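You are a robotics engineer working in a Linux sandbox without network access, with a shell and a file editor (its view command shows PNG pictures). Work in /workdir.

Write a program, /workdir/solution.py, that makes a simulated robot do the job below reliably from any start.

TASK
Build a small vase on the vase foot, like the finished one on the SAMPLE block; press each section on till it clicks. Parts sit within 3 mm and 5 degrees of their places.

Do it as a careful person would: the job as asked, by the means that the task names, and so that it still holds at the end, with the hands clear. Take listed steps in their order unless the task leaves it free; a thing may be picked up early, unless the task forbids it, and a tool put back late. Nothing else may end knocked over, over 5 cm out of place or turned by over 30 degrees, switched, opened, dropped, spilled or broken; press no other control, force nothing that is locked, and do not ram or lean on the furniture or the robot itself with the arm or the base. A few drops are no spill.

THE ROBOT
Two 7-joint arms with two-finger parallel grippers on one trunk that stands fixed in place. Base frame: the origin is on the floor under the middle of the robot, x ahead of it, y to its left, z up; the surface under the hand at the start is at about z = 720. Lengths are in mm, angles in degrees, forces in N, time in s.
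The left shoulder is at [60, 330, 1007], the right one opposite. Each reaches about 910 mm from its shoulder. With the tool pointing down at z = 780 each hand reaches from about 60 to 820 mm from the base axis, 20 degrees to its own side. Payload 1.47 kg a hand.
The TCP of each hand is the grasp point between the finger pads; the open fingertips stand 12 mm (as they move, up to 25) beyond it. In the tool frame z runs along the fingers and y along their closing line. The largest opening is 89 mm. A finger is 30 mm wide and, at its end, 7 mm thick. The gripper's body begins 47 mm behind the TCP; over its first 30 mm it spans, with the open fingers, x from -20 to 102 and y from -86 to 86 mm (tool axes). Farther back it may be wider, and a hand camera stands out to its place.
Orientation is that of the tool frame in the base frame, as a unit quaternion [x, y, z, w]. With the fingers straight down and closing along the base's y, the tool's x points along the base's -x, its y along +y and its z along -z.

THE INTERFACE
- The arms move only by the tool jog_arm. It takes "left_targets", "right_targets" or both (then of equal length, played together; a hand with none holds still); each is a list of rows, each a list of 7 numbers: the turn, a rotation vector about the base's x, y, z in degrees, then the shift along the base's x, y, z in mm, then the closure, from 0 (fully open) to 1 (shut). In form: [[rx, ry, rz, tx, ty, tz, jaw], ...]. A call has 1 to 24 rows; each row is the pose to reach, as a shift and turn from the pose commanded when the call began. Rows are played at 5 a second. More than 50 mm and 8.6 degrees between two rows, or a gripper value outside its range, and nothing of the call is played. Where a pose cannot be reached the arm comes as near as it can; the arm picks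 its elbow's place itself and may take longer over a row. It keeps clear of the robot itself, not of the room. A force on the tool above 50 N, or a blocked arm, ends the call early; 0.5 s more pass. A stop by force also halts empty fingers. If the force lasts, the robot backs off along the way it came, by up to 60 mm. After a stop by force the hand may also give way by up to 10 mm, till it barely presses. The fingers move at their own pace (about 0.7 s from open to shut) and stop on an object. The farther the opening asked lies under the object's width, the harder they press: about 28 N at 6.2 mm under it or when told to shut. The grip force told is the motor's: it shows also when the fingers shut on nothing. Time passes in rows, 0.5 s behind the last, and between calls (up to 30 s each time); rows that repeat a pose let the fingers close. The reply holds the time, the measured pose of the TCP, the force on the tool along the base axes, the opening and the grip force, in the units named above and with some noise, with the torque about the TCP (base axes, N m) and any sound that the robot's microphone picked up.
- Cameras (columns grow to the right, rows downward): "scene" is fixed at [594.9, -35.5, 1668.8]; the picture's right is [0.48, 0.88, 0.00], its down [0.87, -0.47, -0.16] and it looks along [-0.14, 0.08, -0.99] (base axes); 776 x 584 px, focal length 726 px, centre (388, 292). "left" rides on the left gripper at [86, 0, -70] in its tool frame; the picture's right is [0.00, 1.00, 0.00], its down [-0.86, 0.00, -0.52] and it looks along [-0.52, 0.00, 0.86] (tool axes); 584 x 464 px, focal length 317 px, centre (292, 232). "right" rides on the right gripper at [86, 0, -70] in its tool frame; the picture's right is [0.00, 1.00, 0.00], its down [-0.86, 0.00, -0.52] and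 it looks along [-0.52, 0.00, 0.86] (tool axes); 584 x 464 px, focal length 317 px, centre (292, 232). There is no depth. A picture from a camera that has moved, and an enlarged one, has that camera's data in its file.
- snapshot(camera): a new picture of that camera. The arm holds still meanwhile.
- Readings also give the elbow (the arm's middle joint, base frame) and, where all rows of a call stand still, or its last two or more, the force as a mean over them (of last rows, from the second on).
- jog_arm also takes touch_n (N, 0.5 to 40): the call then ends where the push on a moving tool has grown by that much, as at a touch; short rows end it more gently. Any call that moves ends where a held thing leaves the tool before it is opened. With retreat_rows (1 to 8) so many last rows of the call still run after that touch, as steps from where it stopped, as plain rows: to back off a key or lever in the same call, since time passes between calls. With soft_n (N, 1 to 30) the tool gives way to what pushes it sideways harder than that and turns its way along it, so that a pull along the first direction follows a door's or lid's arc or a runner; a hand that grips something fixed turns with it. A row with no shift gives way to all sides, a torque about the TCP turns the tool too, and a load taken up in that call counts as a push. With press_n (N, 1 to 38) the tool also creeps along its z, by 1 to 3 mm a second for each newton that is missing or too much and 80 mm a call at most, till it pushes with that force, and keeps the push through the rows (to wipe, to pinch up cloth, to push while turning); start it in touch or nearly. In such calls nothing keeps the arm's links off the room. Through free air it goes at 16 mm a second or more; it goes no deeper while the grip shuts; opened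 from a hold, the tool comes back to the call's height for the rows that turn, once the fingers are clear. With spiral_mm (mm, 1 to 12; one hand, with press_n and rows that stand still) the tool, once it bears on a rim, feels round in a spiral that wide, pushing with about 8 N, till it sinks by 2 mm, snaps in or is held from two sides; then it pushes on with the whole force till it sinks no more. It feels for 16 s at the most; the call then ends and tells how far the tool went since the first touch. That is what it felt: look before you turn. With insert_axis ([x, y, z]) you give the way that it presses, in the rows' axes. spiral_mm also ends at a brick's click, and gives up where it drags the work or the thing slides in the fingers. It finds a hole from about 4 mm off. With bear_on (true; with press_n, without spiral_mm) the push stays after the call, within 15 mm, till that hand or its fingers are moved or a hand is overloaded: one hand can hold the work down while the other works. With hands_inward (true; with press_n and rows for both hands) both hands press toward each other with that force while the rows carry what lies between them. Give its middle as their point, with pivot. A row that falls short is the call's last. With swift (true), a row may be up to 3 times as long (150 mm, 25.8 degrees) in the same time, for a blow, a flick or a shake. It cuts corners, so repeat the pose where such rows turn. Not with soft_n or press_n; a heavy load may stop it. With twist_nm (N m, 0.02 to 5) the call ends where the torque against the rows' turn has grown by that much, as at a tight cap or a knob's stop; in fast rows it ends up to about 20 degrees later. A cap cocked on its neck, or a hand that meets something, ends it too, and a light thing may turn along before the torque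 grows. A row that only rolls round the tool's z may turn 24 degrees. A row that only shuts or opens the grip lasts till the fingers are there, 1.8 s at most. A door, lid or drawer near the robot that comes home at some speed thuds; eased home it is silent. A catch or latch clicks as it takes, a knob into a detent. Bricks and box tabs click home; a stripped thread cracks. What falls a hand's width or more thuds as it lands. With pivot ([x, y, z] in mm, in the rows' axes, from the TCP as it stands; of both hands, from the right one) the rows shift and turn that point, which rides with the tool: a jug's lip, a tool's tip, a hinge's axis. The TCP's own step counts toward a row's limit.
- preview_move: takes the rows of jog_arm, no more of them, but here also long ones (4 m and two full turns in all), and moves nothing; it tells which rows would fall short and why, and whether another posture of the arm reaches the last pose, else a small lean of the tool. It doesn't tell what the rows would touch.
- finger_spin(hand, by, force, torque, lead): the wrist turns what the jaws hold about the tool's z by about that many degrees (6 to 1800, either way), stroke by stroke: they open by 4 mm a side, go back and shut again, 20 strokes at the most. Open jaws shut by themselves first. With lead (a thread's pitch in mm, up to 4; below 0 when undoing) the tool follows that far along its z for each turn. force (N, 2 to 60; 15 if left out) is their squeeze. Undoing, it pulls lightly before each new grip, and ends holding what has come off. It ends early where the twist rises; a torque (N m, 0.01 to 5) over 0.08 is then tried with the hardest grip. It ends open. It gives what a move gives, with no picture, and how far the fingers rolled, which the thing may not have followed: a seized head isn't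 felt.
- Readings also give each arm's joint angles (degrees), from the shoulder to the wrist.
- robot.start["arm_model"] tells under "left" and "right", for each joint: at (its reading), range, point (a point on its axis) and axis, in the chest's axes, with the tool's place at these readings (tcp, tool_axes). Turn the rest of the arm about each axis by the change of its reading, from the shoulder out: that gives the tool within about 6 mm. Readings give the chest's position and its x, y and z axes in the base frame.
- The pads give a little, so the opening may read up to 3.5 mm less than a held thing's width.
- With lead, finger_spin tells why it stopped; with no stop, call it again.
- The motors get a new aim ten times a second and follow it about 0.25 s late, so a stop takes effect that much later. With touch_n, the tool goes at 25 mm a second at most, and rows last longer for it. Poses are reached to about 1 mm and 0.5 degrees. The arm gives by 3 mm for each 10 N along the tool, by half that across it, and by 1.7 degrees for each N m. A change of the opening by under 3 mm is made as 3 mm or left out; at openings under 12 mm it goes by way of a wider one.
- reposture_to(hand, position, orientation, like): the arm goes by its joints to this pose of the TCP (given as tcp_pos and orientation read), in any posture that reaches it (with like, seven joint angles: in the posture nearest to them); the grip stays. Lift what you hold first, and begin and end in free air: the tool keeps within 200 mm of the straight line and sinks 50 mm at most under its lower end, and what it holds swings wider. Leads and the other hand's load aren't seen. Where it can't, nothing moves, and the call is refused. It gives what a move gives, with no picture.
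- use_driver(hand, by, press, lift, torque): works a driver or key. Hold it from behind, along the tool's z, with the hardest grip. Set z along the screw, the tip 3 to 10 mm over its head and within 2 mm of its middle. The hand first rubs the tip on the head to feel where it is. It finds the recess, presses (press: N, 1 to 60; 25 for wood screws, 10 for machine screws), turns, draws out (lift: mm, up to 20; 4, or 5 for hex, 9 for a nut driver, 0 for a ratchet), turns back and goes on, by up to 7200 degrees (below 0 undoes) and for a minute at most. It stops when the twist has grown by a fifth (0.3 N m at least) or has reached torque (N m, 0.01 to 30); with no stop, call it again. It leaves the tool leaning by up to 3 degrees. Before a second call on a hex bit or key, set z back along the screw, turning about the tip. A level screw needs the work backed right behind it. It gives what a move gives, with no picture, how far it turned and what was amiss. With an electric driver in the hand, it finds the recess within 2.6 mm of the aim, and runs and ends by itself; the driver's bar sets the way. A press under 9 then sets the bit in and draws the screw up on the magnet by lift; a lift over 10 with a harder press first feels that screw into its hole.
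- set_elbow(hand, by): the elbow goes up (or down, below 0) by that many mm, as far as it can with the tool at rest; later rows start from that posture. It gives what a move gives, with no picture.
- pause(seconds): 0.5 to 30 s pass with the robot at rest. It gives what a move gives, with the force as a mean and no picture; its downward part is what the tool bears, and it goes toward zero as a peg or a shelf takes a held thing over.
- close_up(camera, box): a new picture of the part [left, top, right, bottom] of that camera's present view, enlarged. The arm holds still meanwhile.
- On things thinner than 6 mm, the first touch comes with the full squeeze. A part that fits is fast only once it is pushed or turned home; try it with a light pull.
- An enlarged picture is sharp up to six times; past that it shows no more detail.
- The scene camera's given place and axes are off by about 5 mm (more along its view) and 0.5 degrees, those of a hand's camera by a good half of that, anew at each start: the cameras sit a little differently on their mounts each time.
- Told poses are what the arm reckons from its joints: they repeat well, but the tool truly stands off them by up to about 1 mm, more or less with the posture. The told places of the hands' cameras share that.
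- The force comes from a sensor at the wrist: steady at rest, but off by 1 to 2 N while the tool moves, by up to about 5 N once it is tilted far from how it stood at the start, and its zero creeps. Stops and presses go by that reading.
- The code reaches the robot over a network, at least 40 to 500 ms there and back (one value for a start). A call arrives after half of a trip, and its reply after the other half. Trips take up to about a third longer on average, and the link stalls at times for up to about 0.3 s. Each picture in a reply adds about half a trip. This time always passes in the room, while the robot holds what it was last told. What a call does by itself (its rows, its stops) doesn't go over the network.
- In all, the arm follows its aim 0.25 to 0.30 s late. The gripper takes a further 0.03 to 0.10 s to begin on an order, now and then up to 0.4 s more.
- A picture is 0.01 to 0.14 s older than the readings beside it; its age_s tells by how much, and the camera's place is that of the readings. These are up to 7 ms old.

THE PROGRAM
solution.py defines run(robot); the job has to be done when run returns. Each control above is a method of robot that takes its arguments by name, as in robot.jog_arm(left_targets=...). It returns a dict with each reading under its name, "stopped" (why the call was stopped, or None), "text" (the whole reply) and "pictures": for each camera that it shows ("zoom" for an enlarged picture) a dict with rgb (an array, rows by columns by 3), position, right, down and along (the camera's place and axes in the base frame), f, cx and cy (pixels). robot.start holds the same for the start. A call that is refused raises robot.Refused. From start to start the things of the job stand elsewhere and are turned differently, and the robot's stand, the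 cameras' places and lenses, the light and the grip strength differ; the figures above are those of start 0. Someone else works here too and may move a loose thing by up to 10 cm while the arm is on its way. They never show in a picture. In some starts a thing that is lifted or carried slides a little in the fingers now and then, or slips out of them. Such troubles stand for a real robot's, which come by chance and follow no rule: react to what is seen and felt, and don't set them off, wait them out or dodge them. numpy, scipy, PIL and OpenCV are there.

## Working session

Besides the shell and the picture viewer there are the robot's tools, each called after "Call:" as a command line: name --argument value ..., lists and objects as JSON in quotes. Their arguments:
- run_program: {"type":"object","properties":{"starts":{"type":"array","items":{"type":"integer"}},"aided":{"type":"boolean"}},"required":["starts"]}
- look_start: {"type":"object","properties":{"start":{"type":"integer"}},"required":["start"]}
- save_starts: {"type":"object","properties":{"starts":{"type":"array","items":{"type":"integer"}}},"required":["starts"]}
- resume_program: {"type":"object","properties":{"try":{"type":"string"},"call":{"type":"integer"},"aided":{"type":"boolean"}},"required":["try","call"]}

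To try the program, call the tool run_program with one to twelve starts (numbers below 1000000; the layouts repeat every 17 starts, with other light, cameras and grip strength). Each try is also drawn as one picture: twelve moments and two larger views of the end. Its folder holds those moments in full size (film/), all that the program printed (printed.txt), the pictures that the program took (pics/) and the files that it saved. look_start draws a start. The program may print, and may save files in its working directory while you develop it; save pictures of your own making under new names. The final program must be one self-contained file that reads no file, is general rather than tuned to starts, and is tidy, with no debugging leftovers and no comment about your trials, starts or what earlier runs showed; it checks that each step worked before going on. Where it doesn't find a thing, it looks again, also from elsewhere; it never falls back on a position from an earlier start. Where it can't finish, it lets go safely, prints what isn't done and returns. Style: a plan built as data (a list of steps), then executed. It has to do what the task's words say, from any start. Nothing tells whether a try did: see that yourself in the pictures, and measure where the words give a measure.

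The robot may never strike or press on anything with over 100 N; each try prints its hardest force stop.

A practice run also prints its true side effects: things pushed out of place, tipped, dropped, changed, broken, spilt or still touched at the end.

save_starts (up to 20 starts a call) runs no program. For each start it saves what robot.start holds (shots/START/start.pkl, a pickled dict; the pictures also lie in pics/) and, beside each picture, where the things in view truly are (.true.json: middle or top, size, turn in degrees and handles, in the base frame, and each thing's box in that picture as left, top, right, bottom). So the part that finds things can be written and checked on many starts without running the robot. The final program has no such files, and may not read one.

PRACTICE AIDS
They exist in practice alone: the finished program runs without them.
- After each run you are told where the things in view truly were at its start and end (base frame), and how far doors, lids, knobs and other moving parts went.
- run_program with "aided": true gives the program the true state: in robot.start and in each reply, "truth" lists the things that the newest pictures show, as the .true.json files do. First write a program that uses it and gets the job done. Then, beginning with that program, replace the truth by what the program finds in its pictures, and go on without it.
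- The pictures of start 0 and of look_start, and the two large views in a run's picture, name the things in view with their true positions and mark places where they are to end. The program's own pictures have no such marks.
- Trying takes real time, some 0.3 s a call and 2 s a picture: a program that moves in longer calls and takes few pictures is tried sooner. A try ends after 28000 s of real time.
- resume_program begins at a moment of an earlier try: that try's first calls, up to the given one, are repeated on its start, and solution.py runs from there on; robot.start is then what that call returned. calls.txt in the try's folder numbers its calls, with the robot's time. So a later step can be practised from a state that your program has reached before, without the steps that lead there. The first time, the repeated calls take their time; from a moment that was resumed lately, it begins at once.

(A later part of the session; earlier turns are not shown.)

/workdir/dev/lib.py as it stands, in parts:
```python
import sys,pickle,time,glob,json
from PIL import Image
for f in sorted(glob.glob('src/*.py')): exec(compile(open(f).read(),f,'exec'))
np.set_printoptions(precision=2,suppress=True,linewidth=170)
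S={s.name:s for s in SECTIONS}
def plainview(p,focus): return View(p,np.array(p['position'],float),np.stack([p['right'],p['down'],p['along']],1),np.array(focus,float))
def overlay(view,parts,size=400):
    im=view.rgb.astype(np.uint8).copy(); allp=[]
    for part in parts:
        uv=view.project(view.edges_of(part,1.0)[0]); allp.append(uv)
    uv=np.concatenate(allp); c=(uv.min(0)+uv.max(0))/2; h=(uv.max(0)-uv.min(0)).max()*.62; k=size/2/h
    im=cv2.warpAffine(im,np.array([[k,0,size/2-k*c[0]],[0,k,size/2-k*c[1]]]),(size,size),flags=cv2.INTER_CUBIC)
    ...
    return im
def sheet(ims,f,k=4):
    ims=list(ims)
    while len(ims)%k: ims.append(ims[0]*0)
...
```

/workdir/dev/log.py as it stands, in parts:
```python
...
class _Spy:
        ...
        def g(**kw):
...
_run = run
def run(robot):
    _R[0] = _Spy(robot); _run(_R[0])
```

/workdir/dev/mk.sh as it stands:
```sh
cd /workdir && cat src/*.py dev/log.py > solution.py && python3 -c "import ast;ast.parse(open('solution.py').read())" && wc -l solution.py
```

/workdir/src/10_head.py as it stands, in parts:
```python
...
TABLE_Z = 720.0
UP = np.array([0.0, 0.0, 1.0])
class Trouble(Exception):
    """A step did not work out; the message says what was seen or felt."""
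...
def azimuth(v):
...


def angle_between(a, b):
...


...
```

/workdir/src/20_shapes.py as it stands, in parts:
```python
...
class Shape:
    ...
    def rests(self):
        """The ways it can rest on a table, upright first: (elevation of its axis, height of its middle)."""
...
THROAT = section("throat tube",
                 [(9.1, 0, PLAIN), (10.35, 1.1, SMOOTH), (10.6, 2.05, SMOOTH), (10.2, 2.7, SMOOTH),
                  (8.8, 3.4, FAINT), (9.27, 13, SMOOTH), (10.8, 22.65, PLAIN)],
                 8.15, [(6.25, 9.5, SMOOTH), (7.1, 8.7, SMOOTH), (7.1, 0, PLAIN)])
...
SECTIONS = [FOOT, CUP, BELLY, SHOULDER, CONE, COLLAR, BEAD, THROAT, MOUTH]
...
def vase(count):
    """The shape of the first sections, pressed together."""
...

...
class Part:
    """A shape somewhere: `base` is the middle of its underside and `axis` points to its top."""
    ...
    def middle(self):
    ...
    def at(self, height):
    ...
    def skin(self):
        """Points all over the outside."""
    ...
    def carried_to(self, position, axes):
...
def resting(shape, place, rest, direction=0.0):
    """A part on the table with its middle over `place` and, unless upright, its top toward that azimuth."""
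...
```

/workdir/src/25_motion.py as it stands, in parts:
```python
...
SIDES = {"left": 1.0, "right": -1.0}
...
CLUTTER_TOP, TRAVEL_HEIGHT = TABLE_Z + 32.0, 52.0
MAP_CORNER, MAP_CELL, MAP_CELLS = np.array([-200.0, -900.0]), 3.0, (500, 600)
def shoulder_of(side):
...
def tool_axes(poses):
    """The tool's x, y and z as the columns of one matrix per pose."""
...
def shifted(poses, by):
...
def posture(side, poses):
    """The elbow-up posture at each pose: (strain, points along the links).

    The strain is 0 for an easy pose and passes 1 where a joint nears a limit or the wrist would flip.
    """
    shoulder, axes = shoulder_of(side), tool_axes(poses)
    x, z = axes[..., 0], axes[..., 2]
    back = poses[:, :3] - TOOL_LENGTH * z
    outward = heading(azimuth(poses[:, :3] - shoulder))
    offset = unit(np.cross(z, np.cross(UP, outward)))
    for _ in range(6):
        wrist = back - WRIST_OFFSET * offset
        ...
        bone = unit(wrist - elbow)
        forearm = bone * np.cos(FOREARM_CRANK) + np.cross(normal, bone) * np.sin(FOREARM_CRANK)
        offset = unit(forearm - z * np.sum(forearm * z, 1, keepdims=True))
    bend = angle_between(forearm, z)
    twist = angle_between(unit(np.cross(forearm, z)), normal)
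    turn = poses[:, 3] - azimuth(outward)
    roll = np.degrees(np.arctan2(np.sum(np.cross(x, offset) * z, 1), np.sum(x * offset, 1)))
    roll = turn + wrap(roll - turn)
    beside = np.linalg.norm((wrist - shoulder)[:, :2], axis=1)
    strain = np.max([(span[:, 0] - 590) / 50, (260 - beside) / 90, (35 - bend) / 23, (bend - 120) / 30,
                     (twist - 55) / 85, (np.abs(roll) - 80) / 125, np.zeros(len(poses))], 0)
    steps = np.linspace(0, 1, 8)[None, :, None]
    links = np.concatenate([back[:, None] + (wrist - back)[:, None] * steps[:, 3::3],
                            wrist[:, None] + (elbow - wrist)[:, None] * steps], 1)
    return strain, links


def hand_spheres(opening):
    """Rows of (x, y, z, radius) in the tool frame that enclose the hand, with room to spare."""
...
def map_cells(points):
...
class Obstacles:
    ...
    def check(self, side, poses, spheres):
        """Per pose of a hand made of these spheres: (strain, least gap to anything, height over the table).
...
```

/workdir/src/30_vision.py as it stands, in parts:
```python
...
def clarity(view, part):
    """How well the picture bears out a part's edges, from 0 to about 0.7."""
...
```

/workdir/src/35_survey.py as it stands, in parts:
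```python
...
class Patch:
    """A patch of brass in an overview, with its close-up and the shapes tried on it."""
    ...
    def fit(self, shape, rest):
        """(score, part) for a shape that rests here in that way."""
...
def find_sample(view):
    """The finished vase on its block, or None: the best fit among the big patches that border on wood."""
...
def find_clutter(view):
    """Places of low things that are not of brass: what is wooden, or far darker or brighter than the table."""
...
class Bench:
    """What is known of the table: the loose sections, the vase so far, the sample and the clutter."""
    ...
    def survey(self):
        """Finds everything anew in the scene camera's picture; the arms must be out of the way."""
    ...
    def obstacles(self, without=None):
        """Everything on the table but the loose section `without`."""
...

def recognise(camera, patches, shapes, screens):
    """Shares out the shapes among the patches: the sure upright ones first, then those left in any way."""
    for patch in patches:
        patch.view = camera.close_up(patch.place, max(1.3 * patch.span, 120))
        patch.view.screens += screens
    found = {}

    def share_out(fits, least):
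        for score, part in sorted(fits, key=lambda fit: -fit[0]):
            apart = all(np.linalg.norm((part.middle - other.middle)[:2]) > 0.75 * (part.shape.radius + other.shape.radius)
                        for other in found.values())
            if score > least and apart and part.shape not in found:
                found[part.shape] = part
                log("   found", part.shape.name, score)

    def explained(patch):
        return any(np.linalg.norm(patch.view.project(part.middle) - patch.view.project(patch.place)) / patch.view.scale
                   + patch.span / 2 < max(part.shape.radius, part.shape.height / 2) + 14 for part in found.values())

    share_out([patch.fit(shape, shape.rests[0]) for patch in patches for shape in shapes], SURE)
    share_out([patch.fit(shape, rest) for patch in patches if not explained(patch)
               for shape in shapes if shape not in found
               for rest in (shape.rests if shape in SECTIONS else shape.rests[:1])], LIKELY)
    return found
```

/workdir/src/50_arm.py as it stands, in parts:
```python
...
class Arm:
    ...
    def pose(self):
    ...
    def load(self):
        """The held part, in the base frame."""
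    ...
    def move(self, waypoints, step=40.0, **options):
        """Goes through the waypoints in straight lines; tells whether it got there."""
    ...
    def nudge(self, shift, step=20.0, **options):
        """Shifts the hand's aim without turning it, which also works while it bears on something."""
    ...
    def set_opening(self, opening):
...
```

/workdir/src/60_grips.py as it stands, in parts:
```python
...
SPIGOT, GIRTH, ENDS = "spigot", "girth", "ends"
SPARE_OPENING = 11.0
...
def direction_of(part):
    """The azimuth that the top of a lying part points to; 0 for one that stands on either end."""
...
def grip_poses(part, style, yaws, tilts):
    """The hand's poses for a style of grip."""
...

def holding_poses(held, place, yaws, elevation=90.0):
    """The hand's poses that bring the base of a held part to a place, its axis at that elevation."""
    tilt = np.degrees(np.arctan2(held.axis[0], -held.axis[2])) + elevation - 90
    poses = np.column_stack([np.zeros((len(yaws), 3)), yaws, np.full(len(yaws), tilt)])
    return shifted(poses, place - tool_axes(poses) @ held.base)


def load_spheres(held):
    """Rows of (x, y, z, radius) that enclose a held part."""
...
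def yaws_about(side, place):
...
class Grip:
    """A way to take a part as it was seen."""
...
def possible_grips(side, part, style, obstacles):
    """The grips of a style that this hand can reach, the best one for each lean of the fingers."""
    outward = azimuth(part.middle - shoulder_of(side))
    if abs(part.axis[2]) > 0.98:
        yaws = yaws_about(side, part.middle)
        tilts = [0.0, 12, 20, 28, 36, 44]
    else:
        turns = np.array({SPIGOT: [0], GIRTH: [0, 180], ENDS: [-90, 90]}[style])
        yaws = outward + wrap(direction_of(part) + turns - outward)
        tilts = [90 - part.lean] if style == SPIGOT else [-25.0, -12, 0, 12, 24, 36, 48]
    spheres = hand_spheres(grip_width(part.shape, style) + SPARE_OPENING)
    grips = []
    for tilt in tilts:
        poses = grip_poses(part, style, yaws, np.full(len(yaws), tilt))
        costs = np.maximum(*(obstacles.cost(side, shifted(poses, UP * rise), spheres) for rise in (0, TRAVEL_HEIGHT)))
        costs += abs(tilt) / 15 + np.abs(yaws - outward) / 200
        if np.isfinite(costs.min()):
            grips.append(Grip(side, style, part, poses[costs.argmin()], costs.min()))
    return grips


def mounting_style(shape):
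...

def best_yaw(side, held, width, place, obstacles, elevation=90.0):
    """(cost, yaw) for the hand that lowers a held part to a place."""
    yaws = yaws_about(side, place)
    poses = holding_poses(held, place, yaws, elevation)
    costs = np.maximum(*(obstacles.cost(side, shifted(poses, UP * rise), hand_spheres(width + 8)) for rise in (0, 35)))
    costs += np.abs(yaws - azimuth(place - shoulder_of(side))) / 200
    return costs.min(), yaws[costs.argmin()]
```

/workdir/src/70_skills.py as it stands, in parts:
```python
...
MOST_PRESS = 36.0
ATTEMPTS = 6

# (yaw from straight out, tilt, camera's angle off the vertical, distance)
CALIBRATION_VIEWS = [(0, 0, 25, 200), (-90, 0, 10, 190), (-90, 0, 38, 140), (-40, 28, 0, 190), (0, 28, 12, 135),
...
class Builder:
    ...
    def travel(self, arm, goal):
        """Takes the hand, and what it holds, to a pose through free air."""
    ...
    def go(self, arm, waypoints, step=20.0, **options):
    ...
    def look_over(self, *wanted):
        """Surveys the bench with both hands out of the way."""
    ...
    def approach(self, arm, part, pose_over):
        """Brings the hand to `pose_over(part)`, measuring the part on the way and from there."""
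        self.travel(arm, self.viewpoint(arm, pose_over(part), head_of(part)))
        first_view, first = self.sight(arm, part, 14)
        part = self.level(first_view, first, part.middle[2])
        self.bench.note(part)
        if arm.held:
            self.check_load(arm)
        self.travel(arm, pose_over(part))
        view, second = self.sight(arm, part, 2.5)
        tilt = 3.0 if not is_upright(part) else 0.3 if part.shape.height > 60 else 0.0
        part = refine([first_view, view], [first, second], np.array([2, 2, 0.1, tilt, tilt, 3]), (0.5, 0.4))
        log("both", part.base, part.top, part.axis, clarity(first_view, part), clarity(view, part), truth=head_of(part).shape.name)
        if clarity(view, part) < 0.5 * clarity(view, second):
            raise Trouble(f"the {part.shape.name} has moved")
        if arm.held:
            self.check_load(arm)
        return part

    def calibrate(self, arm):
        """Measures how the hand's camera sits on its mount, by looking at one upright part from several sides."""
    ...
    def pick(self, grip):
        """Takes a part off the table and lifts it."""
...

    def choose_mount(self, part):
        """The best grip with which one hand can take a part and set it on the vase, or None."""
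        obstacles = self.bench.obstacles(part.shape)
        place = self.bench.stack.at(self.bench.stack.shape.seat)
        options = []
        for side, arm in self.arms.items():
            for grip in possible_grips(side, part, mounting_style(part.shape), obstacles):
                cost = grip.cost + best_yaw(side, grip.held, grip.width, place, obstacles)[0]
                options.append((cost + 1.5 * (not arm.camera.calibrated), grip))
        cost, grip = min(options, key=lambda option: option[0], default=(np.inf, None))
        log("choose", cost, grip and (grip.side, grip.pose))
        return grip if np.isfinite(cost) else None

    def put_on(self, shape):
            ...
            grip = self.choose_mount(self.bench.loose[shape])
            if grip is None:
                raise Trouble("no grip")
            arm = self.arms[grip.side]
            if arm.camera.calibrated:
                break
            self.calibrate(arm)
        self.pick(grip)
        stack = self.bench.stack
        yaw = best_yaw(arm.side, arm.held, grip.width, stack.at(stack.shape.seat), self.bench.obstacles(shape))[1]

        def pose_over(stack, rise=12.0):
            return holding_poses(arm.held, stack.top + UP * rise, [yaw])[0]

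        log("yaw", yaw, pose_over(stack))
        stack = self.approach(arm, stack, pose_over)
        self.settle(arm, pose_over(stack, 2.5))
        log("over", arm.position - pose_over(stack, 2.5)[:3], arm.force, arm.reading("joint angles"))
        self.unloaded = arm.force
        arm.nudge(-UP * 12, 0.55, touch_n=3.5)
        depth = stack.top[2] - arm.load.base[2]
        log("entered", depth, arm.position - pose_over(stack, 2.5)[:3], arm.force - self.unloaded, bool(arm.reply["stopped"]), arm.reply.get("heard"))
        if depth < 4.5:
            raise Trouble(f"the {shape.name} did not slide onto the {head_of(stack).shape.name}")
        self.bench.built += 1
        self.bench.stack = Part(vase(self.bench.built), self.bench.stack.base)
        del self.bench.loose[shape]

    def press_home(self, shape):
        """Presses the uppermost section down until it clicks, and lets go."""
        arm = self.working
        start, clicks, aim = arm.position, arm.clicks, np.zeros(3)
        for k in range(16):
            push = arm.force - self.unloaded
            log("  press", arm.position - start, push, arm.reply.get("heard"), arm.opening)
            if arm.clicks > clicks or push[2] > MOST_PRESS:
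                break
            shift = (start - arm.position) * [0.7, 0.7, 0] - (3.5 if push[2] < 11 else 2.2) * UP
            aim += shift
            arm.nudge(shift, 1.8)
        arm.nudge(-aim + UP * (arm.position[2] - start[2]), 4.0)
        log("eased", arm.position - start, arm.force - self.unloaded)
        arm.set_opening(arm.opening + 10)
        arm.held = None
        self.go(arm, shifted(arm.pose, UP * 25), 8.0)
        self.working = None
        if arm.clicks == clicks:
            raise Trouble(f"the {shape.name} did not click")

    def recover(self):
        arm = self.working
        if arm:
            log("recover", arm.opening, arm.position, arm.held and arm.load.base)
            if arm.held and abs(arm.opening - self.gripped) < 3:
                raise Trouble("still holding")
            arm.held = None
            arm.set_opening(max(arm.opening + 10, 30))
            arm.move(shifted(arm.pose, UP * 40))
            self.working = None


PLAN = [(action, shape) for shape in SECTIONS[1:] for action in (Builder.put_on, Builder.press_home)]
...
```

Call:
run_program --starts '[0]' --aided true

```text
start 0: the program ran to its end; ended at 174 s after 226 calls; force stops 0; side effects: none; picture: runs/015_start0/film.png
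truly, at the start (base frame, mm): vase foot middle [553.0, -65.0, 737.0], turned -129.0 degrees; lower belly cup middle [339.0, -127.0, 736.0], turned 4.0 degrees; belly ring middle [644.0, 28.0, 736.0], turned -171.0 degrees; shoulder ring middle [443.0, -190.0, 736.0], turned -16.0 degrees; neck cone middle [759.0, 55.0, 740.0], turned 25.0 degrees; neck collar middle [546.0, -196.0, 733.0], turned -120.0 degrees; neck bead middle [567.0, 176.0, 733.0], turned -70.0 degrees; throat tube middle [532.0, 6.0, 730.0], turned 103.0 degrees; fluted mouth middle [531.0, 85.0, 734.0], turned 49.0 degrees; small sample vase middle [679.0, -85.0, 857.0], turned -135.0 degrees; hammer middle [658.0, -276.0, 736.0], turned -127.0 degrees; sample block middle [679.0, -85.0, 734.0], turned -135.0 degrees; marker pen middle [757.0, -360.0, 729.0], turned -120.0 degrees
truly, at the end (base frame, mm): vase foot middle [553.0, -65.0, 737.0], turned -129.0 degrees; lower belly cup middle [339.0, -127.0, 736.0], turned 4.0 degrees; belly ring middle [644.0, 28.0, 736.0], turned -171.0 degrees; shoulder ring middle [443.0, -190.0, 736.0], turned -16.0 degrees; neck cone middle [759.0, 55.0, 740.0], turned 25.0 degrees; neck collar middle [546.0, -196.0, 733.0], turned -120.0 degrees; neck bead middle [567.0, 176.0, 733.0], turned -70.0 degrees; throat tube middle [532.0, 6.0, 730.0], turned 103.0 degrees; fluted mouth middle [531.0, 85.0, 734.0], turned 49.0 degrees; small sample vase middle [679.0, -85.0, 857.0], turned -135.0 degrees; sample block middle [679.0, -85.0, 734.0], turned -135.0 degrees; hammer middle [658.0, -276.0, 736.0], turned -127.0 degrees
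 [ -6.  -5.  -4. 117.  -0.  68. -60.]
450 90 True True [  -9.   -1.  -14.  115.   29.   75. -114.] [ -18.   10.  -19.  112.   52.   94. -131.] [ -27.   26.  -17.  109.   69.  116. -142.] [ 207.1 -421.9 1248.9] [0.48] [ 187.98 -442.86 1250.94] | every row is in reach | []
   back True [ -4.  -5.  -5. 117.  -1.  68. -89.]
450 -90 True True [ -5.  -1.   9. 115. -29.  76. 114.] [  2.  10.  14. 112. -52.  93. 131.] [  9.  26.  15. 109. -68. 115. 141.] [ 228. -291. 1249.] [0.48] [ 218.87 -267.72 1250.94] | every row is in reach | []
   back True [-13.  -5.   3. 117.   0.  68.  90.]
320 100 True True [  16.  -28.  -38.  135.   11.   77. -111.] [  26.  -14.  -63.  130.   33.   93. -132.] [   7.   27.  -60.  122.   57.  134. -161.] [ 222.  -356.1 1256. ] [0.56] [ 142.92 -419.95 1278.4 ] | every row is in reach | []
   back True [ 13. -33. -19. 139. -11.  72. -90.]
0 0 0 ['ok   ', 'ok   ', 'ok   ', 'ok   ', 'ok   ', 'ok   ']
0 0 100 ['ok   ', 'ok   ', 'ok   ', 'ok   ', 'ok   ', 'ok   ']
0 0 200 ['other', 'ok   ', 'ok   ', 'ok   ', 'ok   ', 'ok   ']
0 0 300 ['other', 'other', 'ok   ', 'ok   ', 'far  ', 'far  ']
88 -60 0 ["(row 4: the arm would meet the robot's body; ", 'ok   ', 'ok   ', 'ok   ', 'ok   ', 'ok   ']
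88 -60 100 ['ok   ', 'ok   ', 'ok   ', 'ok   ', 'ok   ', 'ok   ']
88 -60 200 ['ok   ', 'ok   ', 'ok   ', 'other', 'other', 'ok   ']
88 -60 300 ['other', 'other', 'other', 'other', 'other', 'other']
88 -90 0 ['ok   ', 'ok   ', 'ok   ', 'ok   ', 'ok   ', 'ok   ']
88 -90 100 ["(row 4: the arm would meet the robot's body; ", 'other', 'other', 'other', 'other', 'ok   ']
88 -90 200 ['other', 'other', 'other', 'other', 'other', 'other']
88 -90 300 ['other', 'other', 'other', 'other', 'other', 'other']
88 60 0 ['ok   ', 'ok   ', 'ok   ', 'ok   ', 'ok   ', 'ok   ']
88 60 100 ['ok   ', 'ok   ', 'ok   ', 'ok   ', 'ok   ', 'ok   ']
88 60 200 ['ok   ', 'ok   ', 'ok   ', 'ok   ', 'ok   ', 'ok   ']
88 60 300 ['ok   ', 'ok   ', 'ok   ', 'ok   ', 'ok   ', 'ok   ']
88 90 0 ['ok   ', 'ok   ', 'ok   ', 'ok   ', 'ok   ', 'ok   ']
88 90 100 ['ok   ', 'ok   ', 'ok   ', 'ok   ', 'ok   ', 'ok   ']
88 90 200 ['ok   ', 'ok   ', 'ok   ', 'ok   ', 'ok   ', 'ok   ']
88 90 300 ['ok   ', 'ok   ', 'ok   ', 'far  ', 'far  ', 'far  ']
40 -90 0 ['ok   ', 'ok   ', 'ok   ', 'ok   ', 'ok   ', 'ok   ']
40 -90 100 ['ok   ', 'other', 'ok   ', 'ok   ', 'ok   ', 'ok   ']
40 -90 200 ['other', 'other', 'other', 'ok   ', 'ok   ', 'ok   ']
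40 -90 300 ['other', 'other', 'other', 'other', 'far  ', 'far  ']
```

```bash
cd /workdir; cat runs/015_start0/printed.txt | cut -c1-420
```

```text
600 0 True True [-11.  -4.   1. 127.   1.  28.  -0.] [ -8.   2.  -2. 143.  -1. -22.   1.] [ -8.  28.  -2. 136.   0. -72.   1.] [ 241.  -357.8 1242. ] [1.47] [ 133.78 -343.01 1295.12] | every row is in reach | []
   back True [ -8.   8.  -2. 102.   1.  70.  -0.]
750 0 True True [ -8.   5.  -2. 117.   1.  28.  -1.] [-14.  17.   5. 121.   4. -16.  -5.] [-12.  46.   3. 101.   0. -54.  -2.] [ 300.9 -378.9 1174.2] [1.47] [ 246.56 -362.9  1236.65] | every row is in reach | []
   back True [ -3.   8.  -8. 102.   1.  70.  -1.]
500 0 True True [ -3. -13.  -7. 136.  -4.  28.   3.] [-20. -12.   8. 157.  -7. -24.   6.] [-21.  19.  11. 156.  -0. -83.  -3.] [ 200.  -372.1 1266. ] [1.47] [  42.19 -326.86 1304.15] | every row is in reach | []
   back True [  2.   5. -13. 106.   1.  69.  -1.]
600 30 True True [-14.  -2.  -0. 122.  26.  38. -52.] [ -13.   -0.   -3.  128.   91.   30. -112.] [ -17.    9.   -6.  131.  128.   61. -149.] [ 153.2 -365.  1286.9] [0.86] [ 152.16 -370.13 1287.22] | every row is in reach | []
   back True [-10.   8.   0. 101.   0.  70. -30.]
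600 -30 True True [ -4.  -2.  -2. 122. -27.  38.  53.] [ -5.  -0.   1. 128. -90.  30. 111.] [  -0.   10.    4.  130. -128.   61.  149.] [ 160.1 -326.8 1287. ] [0.86] [ 160.33 -323.81 1287.22] | every row is in reach | []
   back True [ -7.   9.  -3. 101.   0.  71.  30.]
600 60 True True [-20.   6.   1. 110.  33.  58. -86.] [ -28.   12.    0.  112.   68.   64. -115.] [ -36.   25.    3.  110.   93.   83. -136.] [ 201.2 -428.9 1250. ] [0.45] [ 204.04 -424.4  1249.83] | every row is in reach | []
   back True [-12.   8.   2. 101.  -0.  70. -60.]
600 -60 True True [  4.   6.  -4. 110. -32.  57.  86.] [ 12.  12.  -4. 112. -67.  63. 114.] [ 19.  25.  -7. 110. -92.  82. 135.] [ 225.1 -279.  1248.9] [0.45] [ 227.64 -290.56 1249.83] | every row is in reach | []
   back True [ -5.   9.  -6. 101.   1.  70.  59.]
450 60 True True [ -8. -12. -13. 130.  30.  56. -87.] [  -6.  -10.  -26.  136.   63.   63. -118.] [ -10.    5.  -34.  138.   88.   93. -143.] [ 123.1 -371.1 1295.2] [0.5] [ 114.93 -381.67 1294.99] | every row is in reach | []
   back True [ -6.  -5.  -4. 117.  -0.  68. -60.]
450 90 True True [  -9.   -1.  -14.  115.   29.   75. -114.] [ -18.   10.  -19.  112.   52.   94. -131.] [ -27.   26.  -17.  109.   69.  116. -142.] [ 207.1 -421.9 1248.9] [0.48] [ 187.98 -442.86 1250.94] | every row is in reach | []
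   back True [ -4.  -5.  -5. 117.  -1.  68. -89.]
450 -90 True True [ -5.  -1.   9. 115. -29.  76. 114.] [  2.  10.  14. 112. -52.  93. 131.] [  9.  26.  15. 109. -68. 115. 141.] [ 228. -291. 1249.] [0.48] [ 218.87 -267.72 1250.94] | every row is in reach | []
   back True [-13.  -5.   3. 117.   0.  68.  90.]
320 100 True True [  16.  -28.  -38.  135.   11.   77. -111.] [  26.  -14.  -63.  130.   33.   93. -132.] [   7.   27.  -60.  122.   57.  134. -161.] [ 222.  -356.1 1256. ] [0.56] [ 142.92 -419.95 1278.4 ] | every row is in reach | []
   back True [ 13. -33. -19. 139. -11.  72. -90.]
0 0 0 ['ok   ', 'ok   ', 'ok   ', 'ok   ', 'ok   ', 'ok   ']
0 0 100 ['ok   ', 'ok   ', 'ok   ', 'ok   ', 'ok   ', 'ok   ']
0 0 200 ['other', 'ok   ', 'ok   ', 'ok   ', 'ok   ', 'ok   ']
0 0 300 ['other', 'other', 'ok   ', 'ok   ', 'far  ', 'far  ']
88 -60 0 ["(row 4: the arm would meet the robot's body; ", 'ok   ', 'ok   ', 'ok   ', 'ok   ', 'ok   ']
88 -60 100 ['ok   ', 'ok   ', 'ok   ', 'ok   ', 'ok   ', 'ok   ']
88 -60 200 ['ok   ', 'ok   ', 'ok   ', 'other', 'other', 'ok   ']
88 -60 300 ['other', 'other', 'other', 'other', 'other', 'other']
88 -90 0 ['ok   ', 'ok   ', 'ok   ', 'ok   ', 'ok   ', 'ok   ']
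88 -90 100 ["(row 4: the arm would meet the robot's body; ", 'other', 'other', 'other', 'other', 'ok   ']
88 -90 200 ['other', 'other', 'other', 'other', 'other', 'other']
88 -90 300 ['other', 'other', 'other', 'other', 'other', 'other']
88 60 0 ['ok   ', 'ok   ', 'ok   ', 'ok   ', 'ok   ', 'ok   ']
88 60 100 ['ok   ', 'ok   ', 'ok   ', 'ok   ', 'ok   ', 'ok   ']
88 60 200 ['ok   ', 'ok   ', 'ok   ', 'ok   ', 'ok   ', 'ok   ']
88 60 300 ['ok   ', 'ok   ', 'ok   ', 'ok   ', 'ok   ', 'ok   ']
88 90 0 ['ok   ', 'ok   ', 'ok   ', 'ok   ', 'ok   ', 'ok   ']
88 90 100 ['ok   ', 'ok   ', 'ok   ', 'ok   ', 'ok   ', 'ok   ']
88 90 200 ['ok   ', 'ok   ', 'ok   ', 'ok   ', 'ok   ', 'ok   ']
88 90 300 ['ok   ', 'ok   ', 'ok   ', 'far  ', 'far  ', 'far  ']
40 -90 0 ['ok   ', 'ok   ', 'ok   ', 'ok   ', 'ok   ', 'ok   ']
40 -90 100 ['ok   ', 'other', 'ok   ', 'ok   ', 'ok   ', 'ok   ']
40 -90 200 ['other', 'other', 'other', 'ok   ', 'ok   ', 'ok   ']
40 -90 300 ['other', 'other', 'other', 'other', 'far  ', 'far  ']
```

```bash
cd /workdir && head -20 runs/014_start1/printed.txt | cut -c1-200; ls runs/013_start1/film
```

```text
time_s: 440.3
left_tcp_pos: [120.2, 639.6, 1099.6]
left_orientation: [0.772, 0.636, 0.002, 0.001]
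left_wrist_force: [-0.2, 0.0, -0.3]
left_torque: [-0.02, -0.03, 0.01]
left_gripper_width: 23.2
left_finger_force: 0.1
left_joint angles: [-67.5, -31.7, -8.3, 123.9, -4.1, 87.4, 4.7]
left_elbow: [11.1, 232.1, 1284.0]
right_tcp_pos: [329.2, 56.0, 938.8]
right_orientation: [0.857, -0.223, 0.449, 0.12]
right_wrist_force: [0.0, -0.2, 0.1]
right_torque: [0.04, 0.04, 0.02]
right_gripper_width: 15.2
right_finger_force: 27.4
right_joint angles: [44.8, 16.5, 36.7, 115.5, -59.4, 87.1, 135.4]
right_elbow: [125.9, -220.9, 1276.0]
right hand out of reach, approached as far as the arm can: row 2 (row 2: the arm would meet the other arm; short by 7.0 mm and 6.0 degrees)
right joints allow a turn about the tool's z of: [40.0, -310.0]
chest position: [-0.0, -0.1, 1007.1]
00_0s.png
01_22s.png
02_44s.png
03_86s.png
04_112s.png
05_141s.png
06_177s.png
07_213s.png
08_254s.png
09_336s.png
10_391s.png
11_440s.png
```

View /workdir/runs/013_start1/film.png

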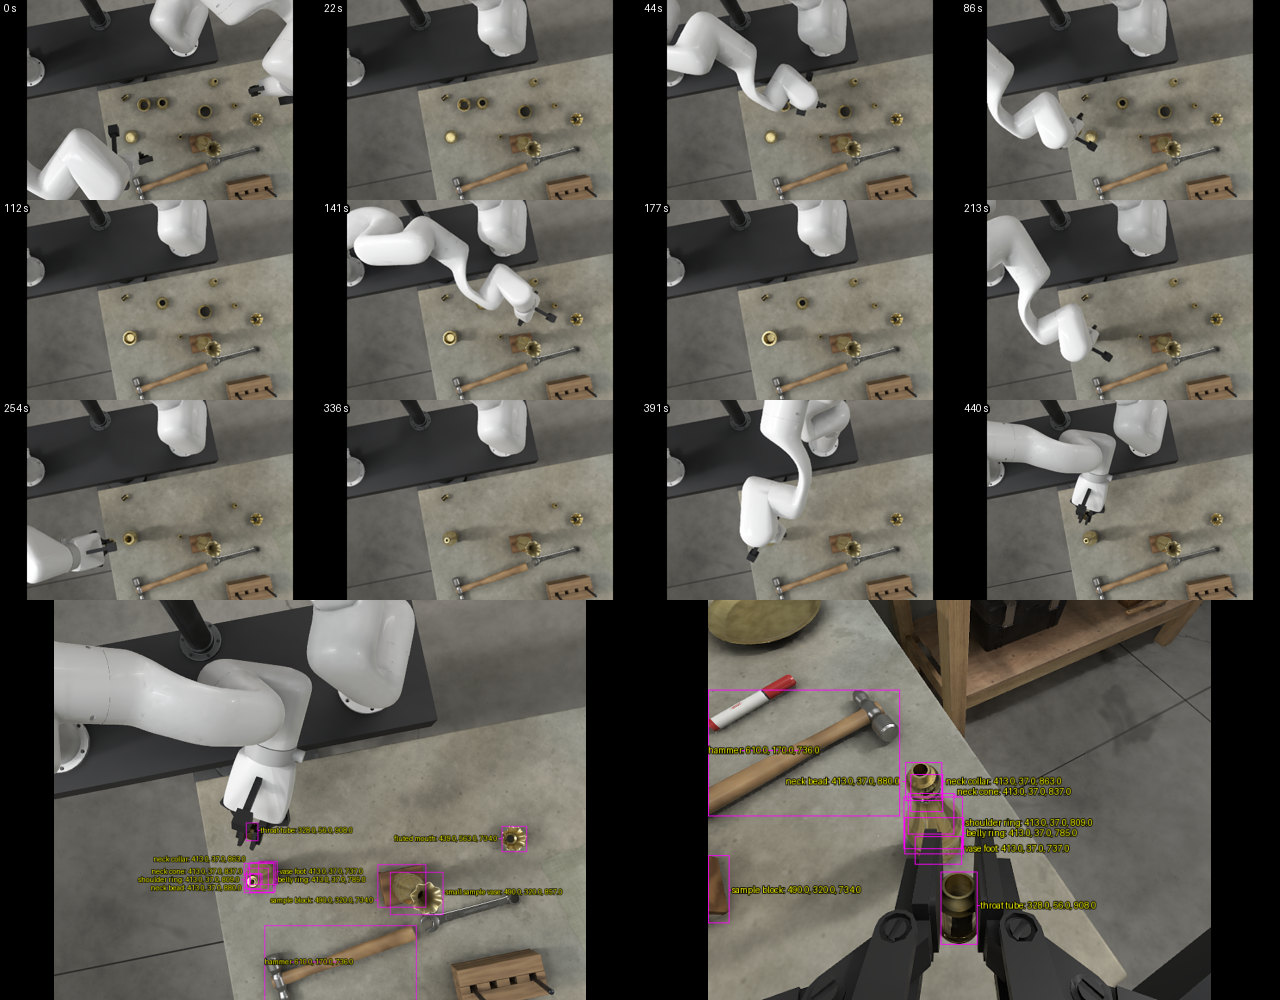

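```bash
cd /workdir && python3 - <<'E'
p='src/25_motion.py'; s=open(p).read()
old=s[s.index('    beside = np.linalg.norm((wrist - shoulder)'):s.index('    steps = np.linspace(0, 1, 8)')]
new='''    beside = np.linalg.norm((wrist - shoulder)[:, :2], axis=1)
    from_other = np.linalg.norm((np.stack([back, poses[:, :3]]) - shoulder * [1, -1, 1])[..., :2], axis=2).min(0)
    strain = np.max([(span[:, 0] - 590) / 50, (260 - beside) / 90, (35 - bend) / 23, (bend - 120) / 30,
                     (twist - 55) / 85, (np.abs(roll) - 80) / 125, (290 - from_other) / 80, (110 - back[:, 0]) / 70,
                     np.zeros(len(poses))], 0)
'''
s=s.replace(old,new)
s=s.replace("passes 1 where a joint nears a limit or the wrist would flip.","passes 1 where a joint nears a limit, the wrist would flip or the\n    hand would meet the robot.")
open(p,'w').write(s)
E
cat > dev/lay.py <<'E'
exec(open('dev/lib.py').read())
def log(*a,**k): pass
D=pickle.load(open('data/survey.pkl','rb'))
import os
def bench_of(s):
    sc,out,T=D[s]
    b=Bench.__new__(Bench); b.errors=[(np.zeros(3),np.zeros(3))]; b.built=1
    b.loose={sh:resting(sh,np.array(T[sh.name]['centre']),sh.rests[0]) for sh in SECTIONS[1:]}
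    f=f'data/tube{s}.pkl'
    if not os.path.exists(f):
        c=np.array(T['throat tube']['centre']); p=Patch(c,36,700); p.view=plainview(out['throat tube'],c)
        pickle.dump(direction_of(p.fit(THROAT,THROAT.rests[1])[1]),open(f,'wb'))
    b.loose[THROAT]=resting(THROAT,np.array(T['throat tube']['centre']),THROAT.rests[1],pickle.load(open(f,'rb')))
    b.stack=Part(vase(1),np.array([*T['vase foot']['centre'][:2],720.]))
    v=plainview(sc,[500,0,720]); b.sample=find_sample(v)
    if 'small sample vase' in T: b.sample=Part(b.sample.shape,np.array([*T['small sample vase']['centre'][:2],748.]))
    free=np.ones(MAP_CELLS,bool); free[map_cells(find_clutter(v))]=False
    b.clutter=ndimage.distance_transform_edt(free)*MAP_CELL
    b.places=[p.middle for p in b.loose.values()]
    return b
def advance(b):
    del b.loose[SECTIONS[b.built]]; b.built+=1; b.stack=Part(vase(b.built),b.stack.base)
E
cat > dev/t5.py <<'E'
exec(open('dev/lay.py').read())
for s in sorted(D):
    b=bench_of(s); line=[]
    for sh in SECTIONS[1:]:
        part=b.loose[sh]; ob=b.obstacles(sh); place=b.stack.at(b.stack.shape.seat)
        op=[(g.cost+best_yaw(side,g.held,g.width,place,ob)[0],side[0],g.pose[4]) for side in SIDES for g in possible_grips(side,part,mounting_style(sh),ob)]
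        c=min(op,default=(np.inf,'-',0)); line.append('%.1f%s%d'%c)
        if sh is THROAT:
            held=Grip('left',SPIGOT,part,grip_poses(part,SPIGOT,np.array([direction_of(part)]),np.array([0.]))[0],0).held
            extra=['%s %.1f'%(side[0],best_yaw(side,held,16.3,place,ob)[0]) for side in SIDES]
            extra+=['%s %.1f'%(st,min([g.cost for side in SIDES for g in possible_grips(side,part,st,ob)],default=np.inf)) for st in (SPIGOT,GIRTH,ENDS)]
            extra+=[round(np.linalg.norm((part.middle-b.stack.base)[:2])),round(np.linalg.norm((part.middle-b.sample.base)[:2]))]
        advance(b)
    print(s-17,*line,extra)
E
python3 dev/t5.py
```

```text
0 0.6l0 0.2l0 0.6l0 1.7l20 1.8r0 1.7l0 inf-0 0.8l0 ['l 2.1', 'r 2.2', 'spigot inf', 'girth inf', 'ends 2.4', 74, 173]
1 0.6r0 1.7l0 0.9r0 4.1l20 4.0r20 3.1l0 3.9r0 1.4l0 ['l 2.5', 'r 2.3', 'spigot 1.5', 'girth 0.8', 'ends 1.0', 169, 370]
2 0.5r0 0.1l0 0.5l0 2.6l28 1.7r0 3.5l12 3.9l0 1.6l12 ['l 2.2', 'r 2.4', 'spigot 1.8', 'girth 0.5', 'ends 1.3', 99, 183]
3 0.5r0 2.0l0 0.6r0 1.0r0 4.6l0 4.0l0 inf-0 4.5r12 ['l 3.0', 'r 2.1', 'spigot inf', 'girth inf', 'ends 4.3', 110, 120]
4 3.1r20 2.1r20 3.1l28 2.6r28 4.5r28 3.9r28 4.1l0 3.6r28 ['l 2.9', 'r 2.2', 'spigot 1.2', 'girth 1.6', 'ends 1.1', 242, 178]
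5 0.7r0 0.1l0 0.5l0 0.0l0 4.1l12 1.9r0 3.4l0 0.8r0 ['l 2.1', 'r 2.2', 'spigot 1.3', 'girth 0.4', 'ends 0.6', 123, 286]
6 0.5l0 0.1l0 0.8r0 0.9l12 2.4l12 5.9r0 2.4l0 4.1l28 ['l 2.3', 'r 2.8', 'spigot 0.1', 'girth 0.0', 'ends 0.5', 126, 309]
7 0.5l0 0.1r0 0.7r0 0.4l0 1.7r0 3.0l20 inf-0 1.6l12 ['l 2.0', 'r 2.2', 'spigot inf', 'girth 7.4', 'ends 4.2', 76, 154]
8 0.7l0 0.1l0 0.5l0 0.6r0 1.7r0 3.1l0 2.5l0 1.0l0 ['l 2.2', 'r 2.1', 'spigot 0.3', 'girth 0.3', 'ends 0.2', 188, 305]
9 0.5r0 0.9l12 1.3l12 2.8l28 1.7r0 2.9r12 inf-0 2.0l12 ['l 2.2', 'r 2.3', 'spigot inf', 'girth 8.2', 'ends inf', 175, 70]
10 0.6l0 2.0l20 3.5l12 0.0l0 2.4l12 2.4r0 inf-0 0.8l0 ['l 2.0', 'r 2.3', 'spigot inf', 'girth 4.1', 'ends 1.7', 86, 261]
11 0.6l0 2.0l12 0.8r0 0.9l12 1.8r0 1.7r0 6.8r0 1.7r12 ['l 2.0', 'r 2.7', 'spigot 4.1', 'girth 0.9', 'ends 1.4', 117, 277]
12 2.9l0 1.7l0 1.6l0 5.3l12 3.5r20 2.9l0 5.3r0 3.5l0 ['l 3.0', 'r 2.2', 'spigot 3.1', 'girth 0.8', 'ends 1.7', 118, 174]
13 0.9r0 1.3l12 1.8l12 0.2r0 1.9r0 2.0r0 2.7l0 1.9r12 ['l 2.2', 'r 2.2', 'spigot 0.4', 'girth 0.4', 'ends 0.1', 189, 268]
14 0.6l0 1.2l12 0.5l0 0.9l0 1.7l0 1.7l0 3.8r0 0.9l0 ['l 2.0', 'r 1.9', 'spigot 1.9', 'girth 0.1', 'ends 0.4', 302, 319]
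15 1.9r0 4.6l36 0.6r0 0.8r12 2.7r0 2.5l12 inf-0 0.8r0 ['l 2.2', 'r 2.2', 'spigot inf', 'girth 7.8', 'ends 3.2', 79, 190]
16 2.4r12 1.9r20 0.5r0 0.1r0 2.3r0 1.8r0 3.0r0 1.9r0 ['l 2.9', 'r 2.0', 'spigot 1.0', 'girth 0.6', 'ends 0.1', 270, 156]
```

```bash
cd /workdir && python3 - <<'E'
p='src/60_grips.py'; s=open(p).read()
s+='''def best_mount(bench, part, handicaps):
    """(cost, grip) for the best grip with which one hand can take a part and set it on the vase."""
    obstacles, place = bench.obstacles(part.shape), bench.stack.at(bench.stack.shape.seat)
    return min(((grip.cost + handicaps[side] + best_yaw(side, grip.held, grip.width, place, obstacles)[0], grip)
                for side in SIDES for grip in possible_grips(side, part, mounting_style(part.shape), obstacles)),
               key=lambda option: option[0], default=(np.inf, None))


def possible_releases(side, held, width, spot, obstacles):
    """The ways for a hand to set its load down at a spot, other than upside down: (cost, pose, the part at rest)."""
    yaws, tilts = yaws_about(side, spot), np.arange(-36.0, 57)
    elevations = 90 - angle_between(tool_axes(tilts[:, None] * [0, 0, 0, 0, 1]) @ held.axis, UP)
    spheres = np.vstack([hand_spheres(width + SPARE_OPENING), load_spheres(held)])
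    for rest in held.shape.rests[:-1]:
        misses = np.abs(elevations - rest[0])
        k = (misses + 0.1 * np.abs(tilts)).argmin()
        if misses[k] > 20:
            continue
        poses = np.column_stack([np.zeros((len(yaws), 3)), yaws, np.full(len(yaws), tilts[k])])
        loads = [held.carried_to(0 * UP, axes) for axes in tool_axes(poses)]
        poses[:, :2] = [spot[:2] - load.middle[:2] for load in loads]
        poses[:, 2] = TABLE_Z - loads[0].skin()[:, 2].min()
        costs = np.maximum(*(obstacles.cost(side, shifted(poses, UP * rise), spheres) for rise in (0.5, TRAVEL_HEIGHT)))
        costs += misses[k] / 4 + abs(tilts[k]) / 15 + np.abs(yaws - yaws.mean()) / 200
        for cost, pose, load in zip(costs, poses, loads):
            if np.isfinite(cost):
                yield cost, pose, resting(held.shape, spot, rest, azimuth(load.axis))


def best_release(bench, side, held, width, near, handicaps):
    """(cost, pose) for setting a load down so that it is easiest to mount afterwards."""
    obstacles = bench.obstacles(held.shape)
    releases = [release for spot in bench.free_spots(held.shape, side, near)
                for release in possible_releases(side, held, width, spot, obstacles)]
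    return min(((cost + min(best_mount(bench, part, handicaps)[0], 12 + part.lean / 10), pose)
                for cost, pose, part in sorted(releases, key=lambda release: release[0])[:40]),
               key=lambda option: option[0], default=(np.inf, None))


def best_move(bench, part, handicaps):
    """(cost, grip) for the best grip with which to put a part where, or how, it is easier to mount."""
    obstacles, options = bench.obstacles(part.shape), []
    for side in SIDES:
        for style in (SPIGOT, GIRTH, ENDS):
            grips = sorted(possible_grips(side, part, style, obstacles), key=lambda grip: grip.cost)
            options += [(grip.cost + handicaps[side]
                         + best_release(bench, side, grip.held, grip.width, part.middle, handicaps)[0], grip)
                        for grip in grips[:1]]
    return min(options, key=lambda option: option[0], default=(np.inf, None))


'''
s=s.replace('''    if abs(part.axis[2]) > 0.98:
        yaws = yaws_about(side, part.middle)
''','''    if abs(part.axis[2]) > 0.98:
        if style == ENDS:
            return []
        yaws = yaws_about(side, part.middle)
''')
s=s.replace('''def holding_poses(held, place, yaws, elevation=90.0):
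    """The hand's poses that bring the base of a held part to a place, its axis at that elevation."""
    tilt = np.degrees(np.arctan2(held.axis[0], -held.axis[2])) + elevation - 90
''','''def holding_poses(held, place, yaws):
    """The hand's poses that hold a part upright with its base at a place."""
    tilt = np.degrees(np.arctan2(held.axis[0], -held.axis[2]))
''')
s=s.replace("def best_yaw(side, held, width, place, obstacles, elevation=90.0):","def best_yaw(side, held, width, place, obstacles):")
s=s.replace("holding_poses(held, place, yaws, elevation)","holding_poses(held, place, yaws)")
open(p,'w').write(s)

p='src/35_survey.py'; s=open(p).read()
s=s.replace('''

def recognise(''','''
    def free_spots(self, shape, side, near):
        """A few roomy spots in easy reach of a hand; they lie between places where parts stood, so on the table."""
        places = np.array([*self.places, self.stack.base])[:, :2]
        spots = (0.45 * (places[:, None] + places) + 0.1 * places.mean(0)).reshape(-1, 2)
        room = self.clutter[map_cells(spots)]
        for x, y, radius, top in self.obstacles(shape).columns:
            room = np.minimum(room, np.linalg.norm(spots - [x, y], axis=1) - radius - 50 * (top > TABLE_Z + 70))
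        merit = (np.minimum(room, 70) - np.linalg.norm(spots - near[:2], axis=1) / 15
                 - np.abs(np.linalg.norm(spots - shoulder_of(side)[:2], axis=1) - 480) / 8)
        chosen = []
        for k in np.argsort(-merit):
            if len(chosen) < 3 and all(np.linalg.norm(spots[k] - other[:2]) > 40 for other in chosen):
                chosen.append(np.array([*spots[k], TABLE_Z]))
        return chosen


def recognise(''')
open(p,'w').write(s)

p='src/70_skills.py'; s=open(p).read()
s=s.replace('''        if clarity(view, part) < 0.5 * clarity(view, second):
            raise Trouble(f"the {part.shape.name} has moved")
''','')
a=s.index('    def choose_mount'); b=s.index('        stack = self.bench.stack\n')
s=s[:a]+'''    def set_down(self, arm):
        """Puts the held part on the table, where it will be easy to take again."""
        shape = arm.held.shape
        _, pose = best_release(self.bench, arm.side, arm.held, arm.opening, arm.position, self.handicaps())
        log("set down", _, pose)
        if pose is None:
            raise Trouble(f"there is no room to put the {shape.name} down")
        self.travel(arm, shifted(pose, UP * 30))
        self.go(arm, shifted(pose, UP * 8), 8.0, touch_n=4)
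        arm.nudge(-UP * 12, 0.7, touch_n=3)
        log("put", arm.position - pose[:3], arm.force, arm.reply["stopped"])
        self.let_go(arm)

    def let_go(self, arm):
        arm.set_opening(arm.opening + SPARE_OPENING)
        arm.held = None
        self.go(arm, shifted(arm.pose, UP * 35), 8.0)
        self.working = None

    def handicaps(self):
        """What speaks against each hand: its camera may still have to be measured."""
        return {side: 1.5 * (not arm.camera.calibrated) for side, arm in self.arms.items()}

    def take_up(self, shape):
        """Gets a section into a hand that can set it on the vase, putting it elsewhere first if need be."""
        for _ in range(6):
            self.look_over(shape)
            part = self.bench.loose[shape]
            cost, grip = best_mount(self.bench, part, self.handicaps())
            detour, other_grip = best_move(self.bench, part, self.handicaps()) if cost > AWKWARD else (np.inf, None)
            log("choose", cost, grip and (grip.side, grip.pose), detour, other_grip and (other_grip.side, other_grip.style, other_grip.pose))
            if not np.isfinite(min(cost, detour)):
                break
            direct = cost < detour + 1
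            grip = grip if direct else other_grip
            arm = self.arms[grip.side]
            if not arm.camera.calibrated:
                self.calibrate(arm)
                continue
            self.pick(grip)
            if direct:
                return arm
            self.set_down(arm)
        raise Trouble(f"no hand can get a good grip on the {shape.name}")

    def put_on(self, shape):
        """Sets a section on the spigot of the one before it."""
        arm = self.take_up(shape)
'''+s[b:]
s=s.replace("best_yaw(arm.side, arm.held, grip.width, stack","best_yaw(arm.side, arm.held, arm.opening, stack")
s=s.replace("if depth < 4.5:","if depth < 3.5:")
s=s.replace('''        arm.set_opening(arm.opening + 10)
        arm.held = None
        self.go(arm, shifted(arm.pose, UP * 25), 8.0)
        self.working = None
''','''        self.let_go(arm)
''')
s=s.replace('''                raise Trouble("still holding")
            arm.held = None
            arm.set_opening(max(arm.opening + 10, 30))
            arm.move(shifted(arm.pose, UP * 40))
            self.working = None
''','''                self.go(arm, shifted(arm.pose, UP * 15), 5.0)
                self.set_down(arm)
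            else:
                self.let_go(arm)
''')
s=s.replace("ATTEMPTS = 6\n","ATTEMPTS = 6\nAWKWARD = 5.5\n")
open(p,'w').write(s)
E
cat > dev/t5.py <<'E'
exec(open('dev/lay.py').read())
H={'left':0,'right':0}
for s in sorted(D):
    b=bench_of(s)
    while b.built<7: advance(b)
    part=b.loose[THROAT]; t0=time.time()
    c,g=best_mount(b,part,H)
    if c>5:
        d,g=best_move(b,part,H); t1=time.time()-t0
        r,pose=best_release(b,g.side,g.held,g.width,part.middle,H)
        print(s-17,round(c,1),round(d,1),g.side,g.style,g.pose,b.obstacles(THROAT).check(g.side,g.pose[None],hand_spheres(g.opening)),'->',round(r,1),pose,round(t1,1))
E
python3 dev/t5.py; sh dev/mk.sh
```

```text
0 inf 6.4 right ends [532.18   5.62 751.12 115.43 -25.  ] (array([0.]), array([17.57]), array([3.24])) -> 3.9 [ 454.6  -164.64  749.04  -98.31    0.  ] 1.1
3 inf 12.0 left ends [419.71 272.3  751.12 -45.47 -25.  ] (array([0.]), array([6.2]), array([3.24])) -> 7.7 [341.4  515.48 749.04 124.92   0.  ] 0.5
7 inf 7.0 right ends [ 641.8  -104.63  751.12  -61.01  -25.  ] (array([0.]), array([7.46]), array([3.24])) -> 2.8 [549.76  68.92 749.04   8.76   0.  ] 1.2
9 inf 12.7 left girth [ 712.07  -95.92  751.43 -188.84  -25.  ] (array([0.57]), array([0.5]), array([2.82])) -> 4.5 [608.06 -10.08 751.43  57.56 -25.  ] 0.9
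10 inf 4.2 left ends [ 460.12 -100.91  749.48 -102.39  -12.  ] (array([0.]), array([15.79]), array([2.84])) -> 2.6 [ 422.21 -137.44  747.99 -112.98    0.  ] 2.1
11 6.8 4.2 right ends [ 501.17 -303.88  749.48   69.45  -12.  ] (array([0.]), array([19.22]), array([2.84])) -> 2.9 [553.52 -64.48 747.99 -47.61   0.  ] 2.1
12 5.3 4.1 right girth [419.72 238.78 747.03  -6.08   0.  ] (array([0.14]), array([18.76]), array([1.76])) -> 3.3 [355.04 144.75 747.03 148.89   0.  ] 3.4
15 inf 6.2 right ends [564.12 -45.4  751.12 106.56 -25.  ] (array([0.]), array([12.23]), array([3.24])) -> 3.0 [465.23 -34.48 749.04   5.59   0.  ] 2.9
1543 solution.py
```

```bash
cd /workdir && python3 - <<'E'
p='dev/log.py'; s=open(p).read()
s=s.replace('''    _R[0] = _Spy(robot); _run(_R[0])''','''    _R[0] = r = _Spy(robot)
    if len(r.start.get('pictures') or {}) < 3:
        r.start = dict(r.pause(seconds=0.5)); r.start['pictures'] = {c: r.snapshot(camera=c)['pictures'][c] for c in ('left', 'right', 'scene')}
        foot = np.array(_T['vase foot']['centre'])
        built = max(k + 1 for k, s in enumerate(SECTIONS) if k == 0 or s.name in _T and np.linalg.norm((_T[s.name]['centre'] - foot)[:2]) < 4)
        init = Bench.__init__
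        def patched(self, robot):
            init(self, robot); self.built = built
            self.places = [np.array(p, float) for p in _PLACES.get(tuple(np.round(foot[:2] / 20).astype(int)), [])]
        Bench.__init__ = patched
        PLAN[:] = [step for step in PLAN if SECTIONS.index(step[1]) >= built]
        print('resumed with', built)
    _run(r)''')
import pickle,numpy as np,itertools
D=pickle.load(open('data/survey.pkl','rb')); P={}
names=['lower belly cup','belly ring','shoulder ring','neck cone','neck collar','neck bead','throat tube','fluted mouth']
for k in D:
    T=D[k][2]
    for d in itertools.product((-5,5),(-5,5)):
        P[tuple(np.round((np.array(T['vase foot']['centre'][:2])+d)/20).astype(int).tolist())]=[[int(x) for x in T[n]['centre']] for n in names]
s+='\n_PLACES = '+repr(P)+'\n'
open(p,'w').write(s)
E
sh dev/mk.sh; grep -n "put_on throat" runs/013_start[013]/printed.txt
```

```text
1557 solution.py
runs/013_start0/printed.txt:210:[395s c250] ===== put_on throat tube 0
runs/013_start0/printed.txt:217:[401s c256] ===== put_on throat tube 1
runs/013_start0/printed.txt:224:[401s c260] ===== put_on throat tube 2
runs/013_start1/printed.txt:219:[409s c267] ===== put_on throat tube 0
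runs/013_start1/printed.txt:232:[440s c283] ===== put_on throat tube 1
runs/013_start1/printed.txt:235:[440s c283] ===== put_on throat tube 2
runs/013_start3/printed.txt:222:[494s c262] ===== put_on throat tube 0
runs/013_start3/printed.txt:229:[501s c268] ===== put_on throat tube 1
runs/013_start3/printed.txt:236:[501s c272] ===== put_on throat tube 2
```

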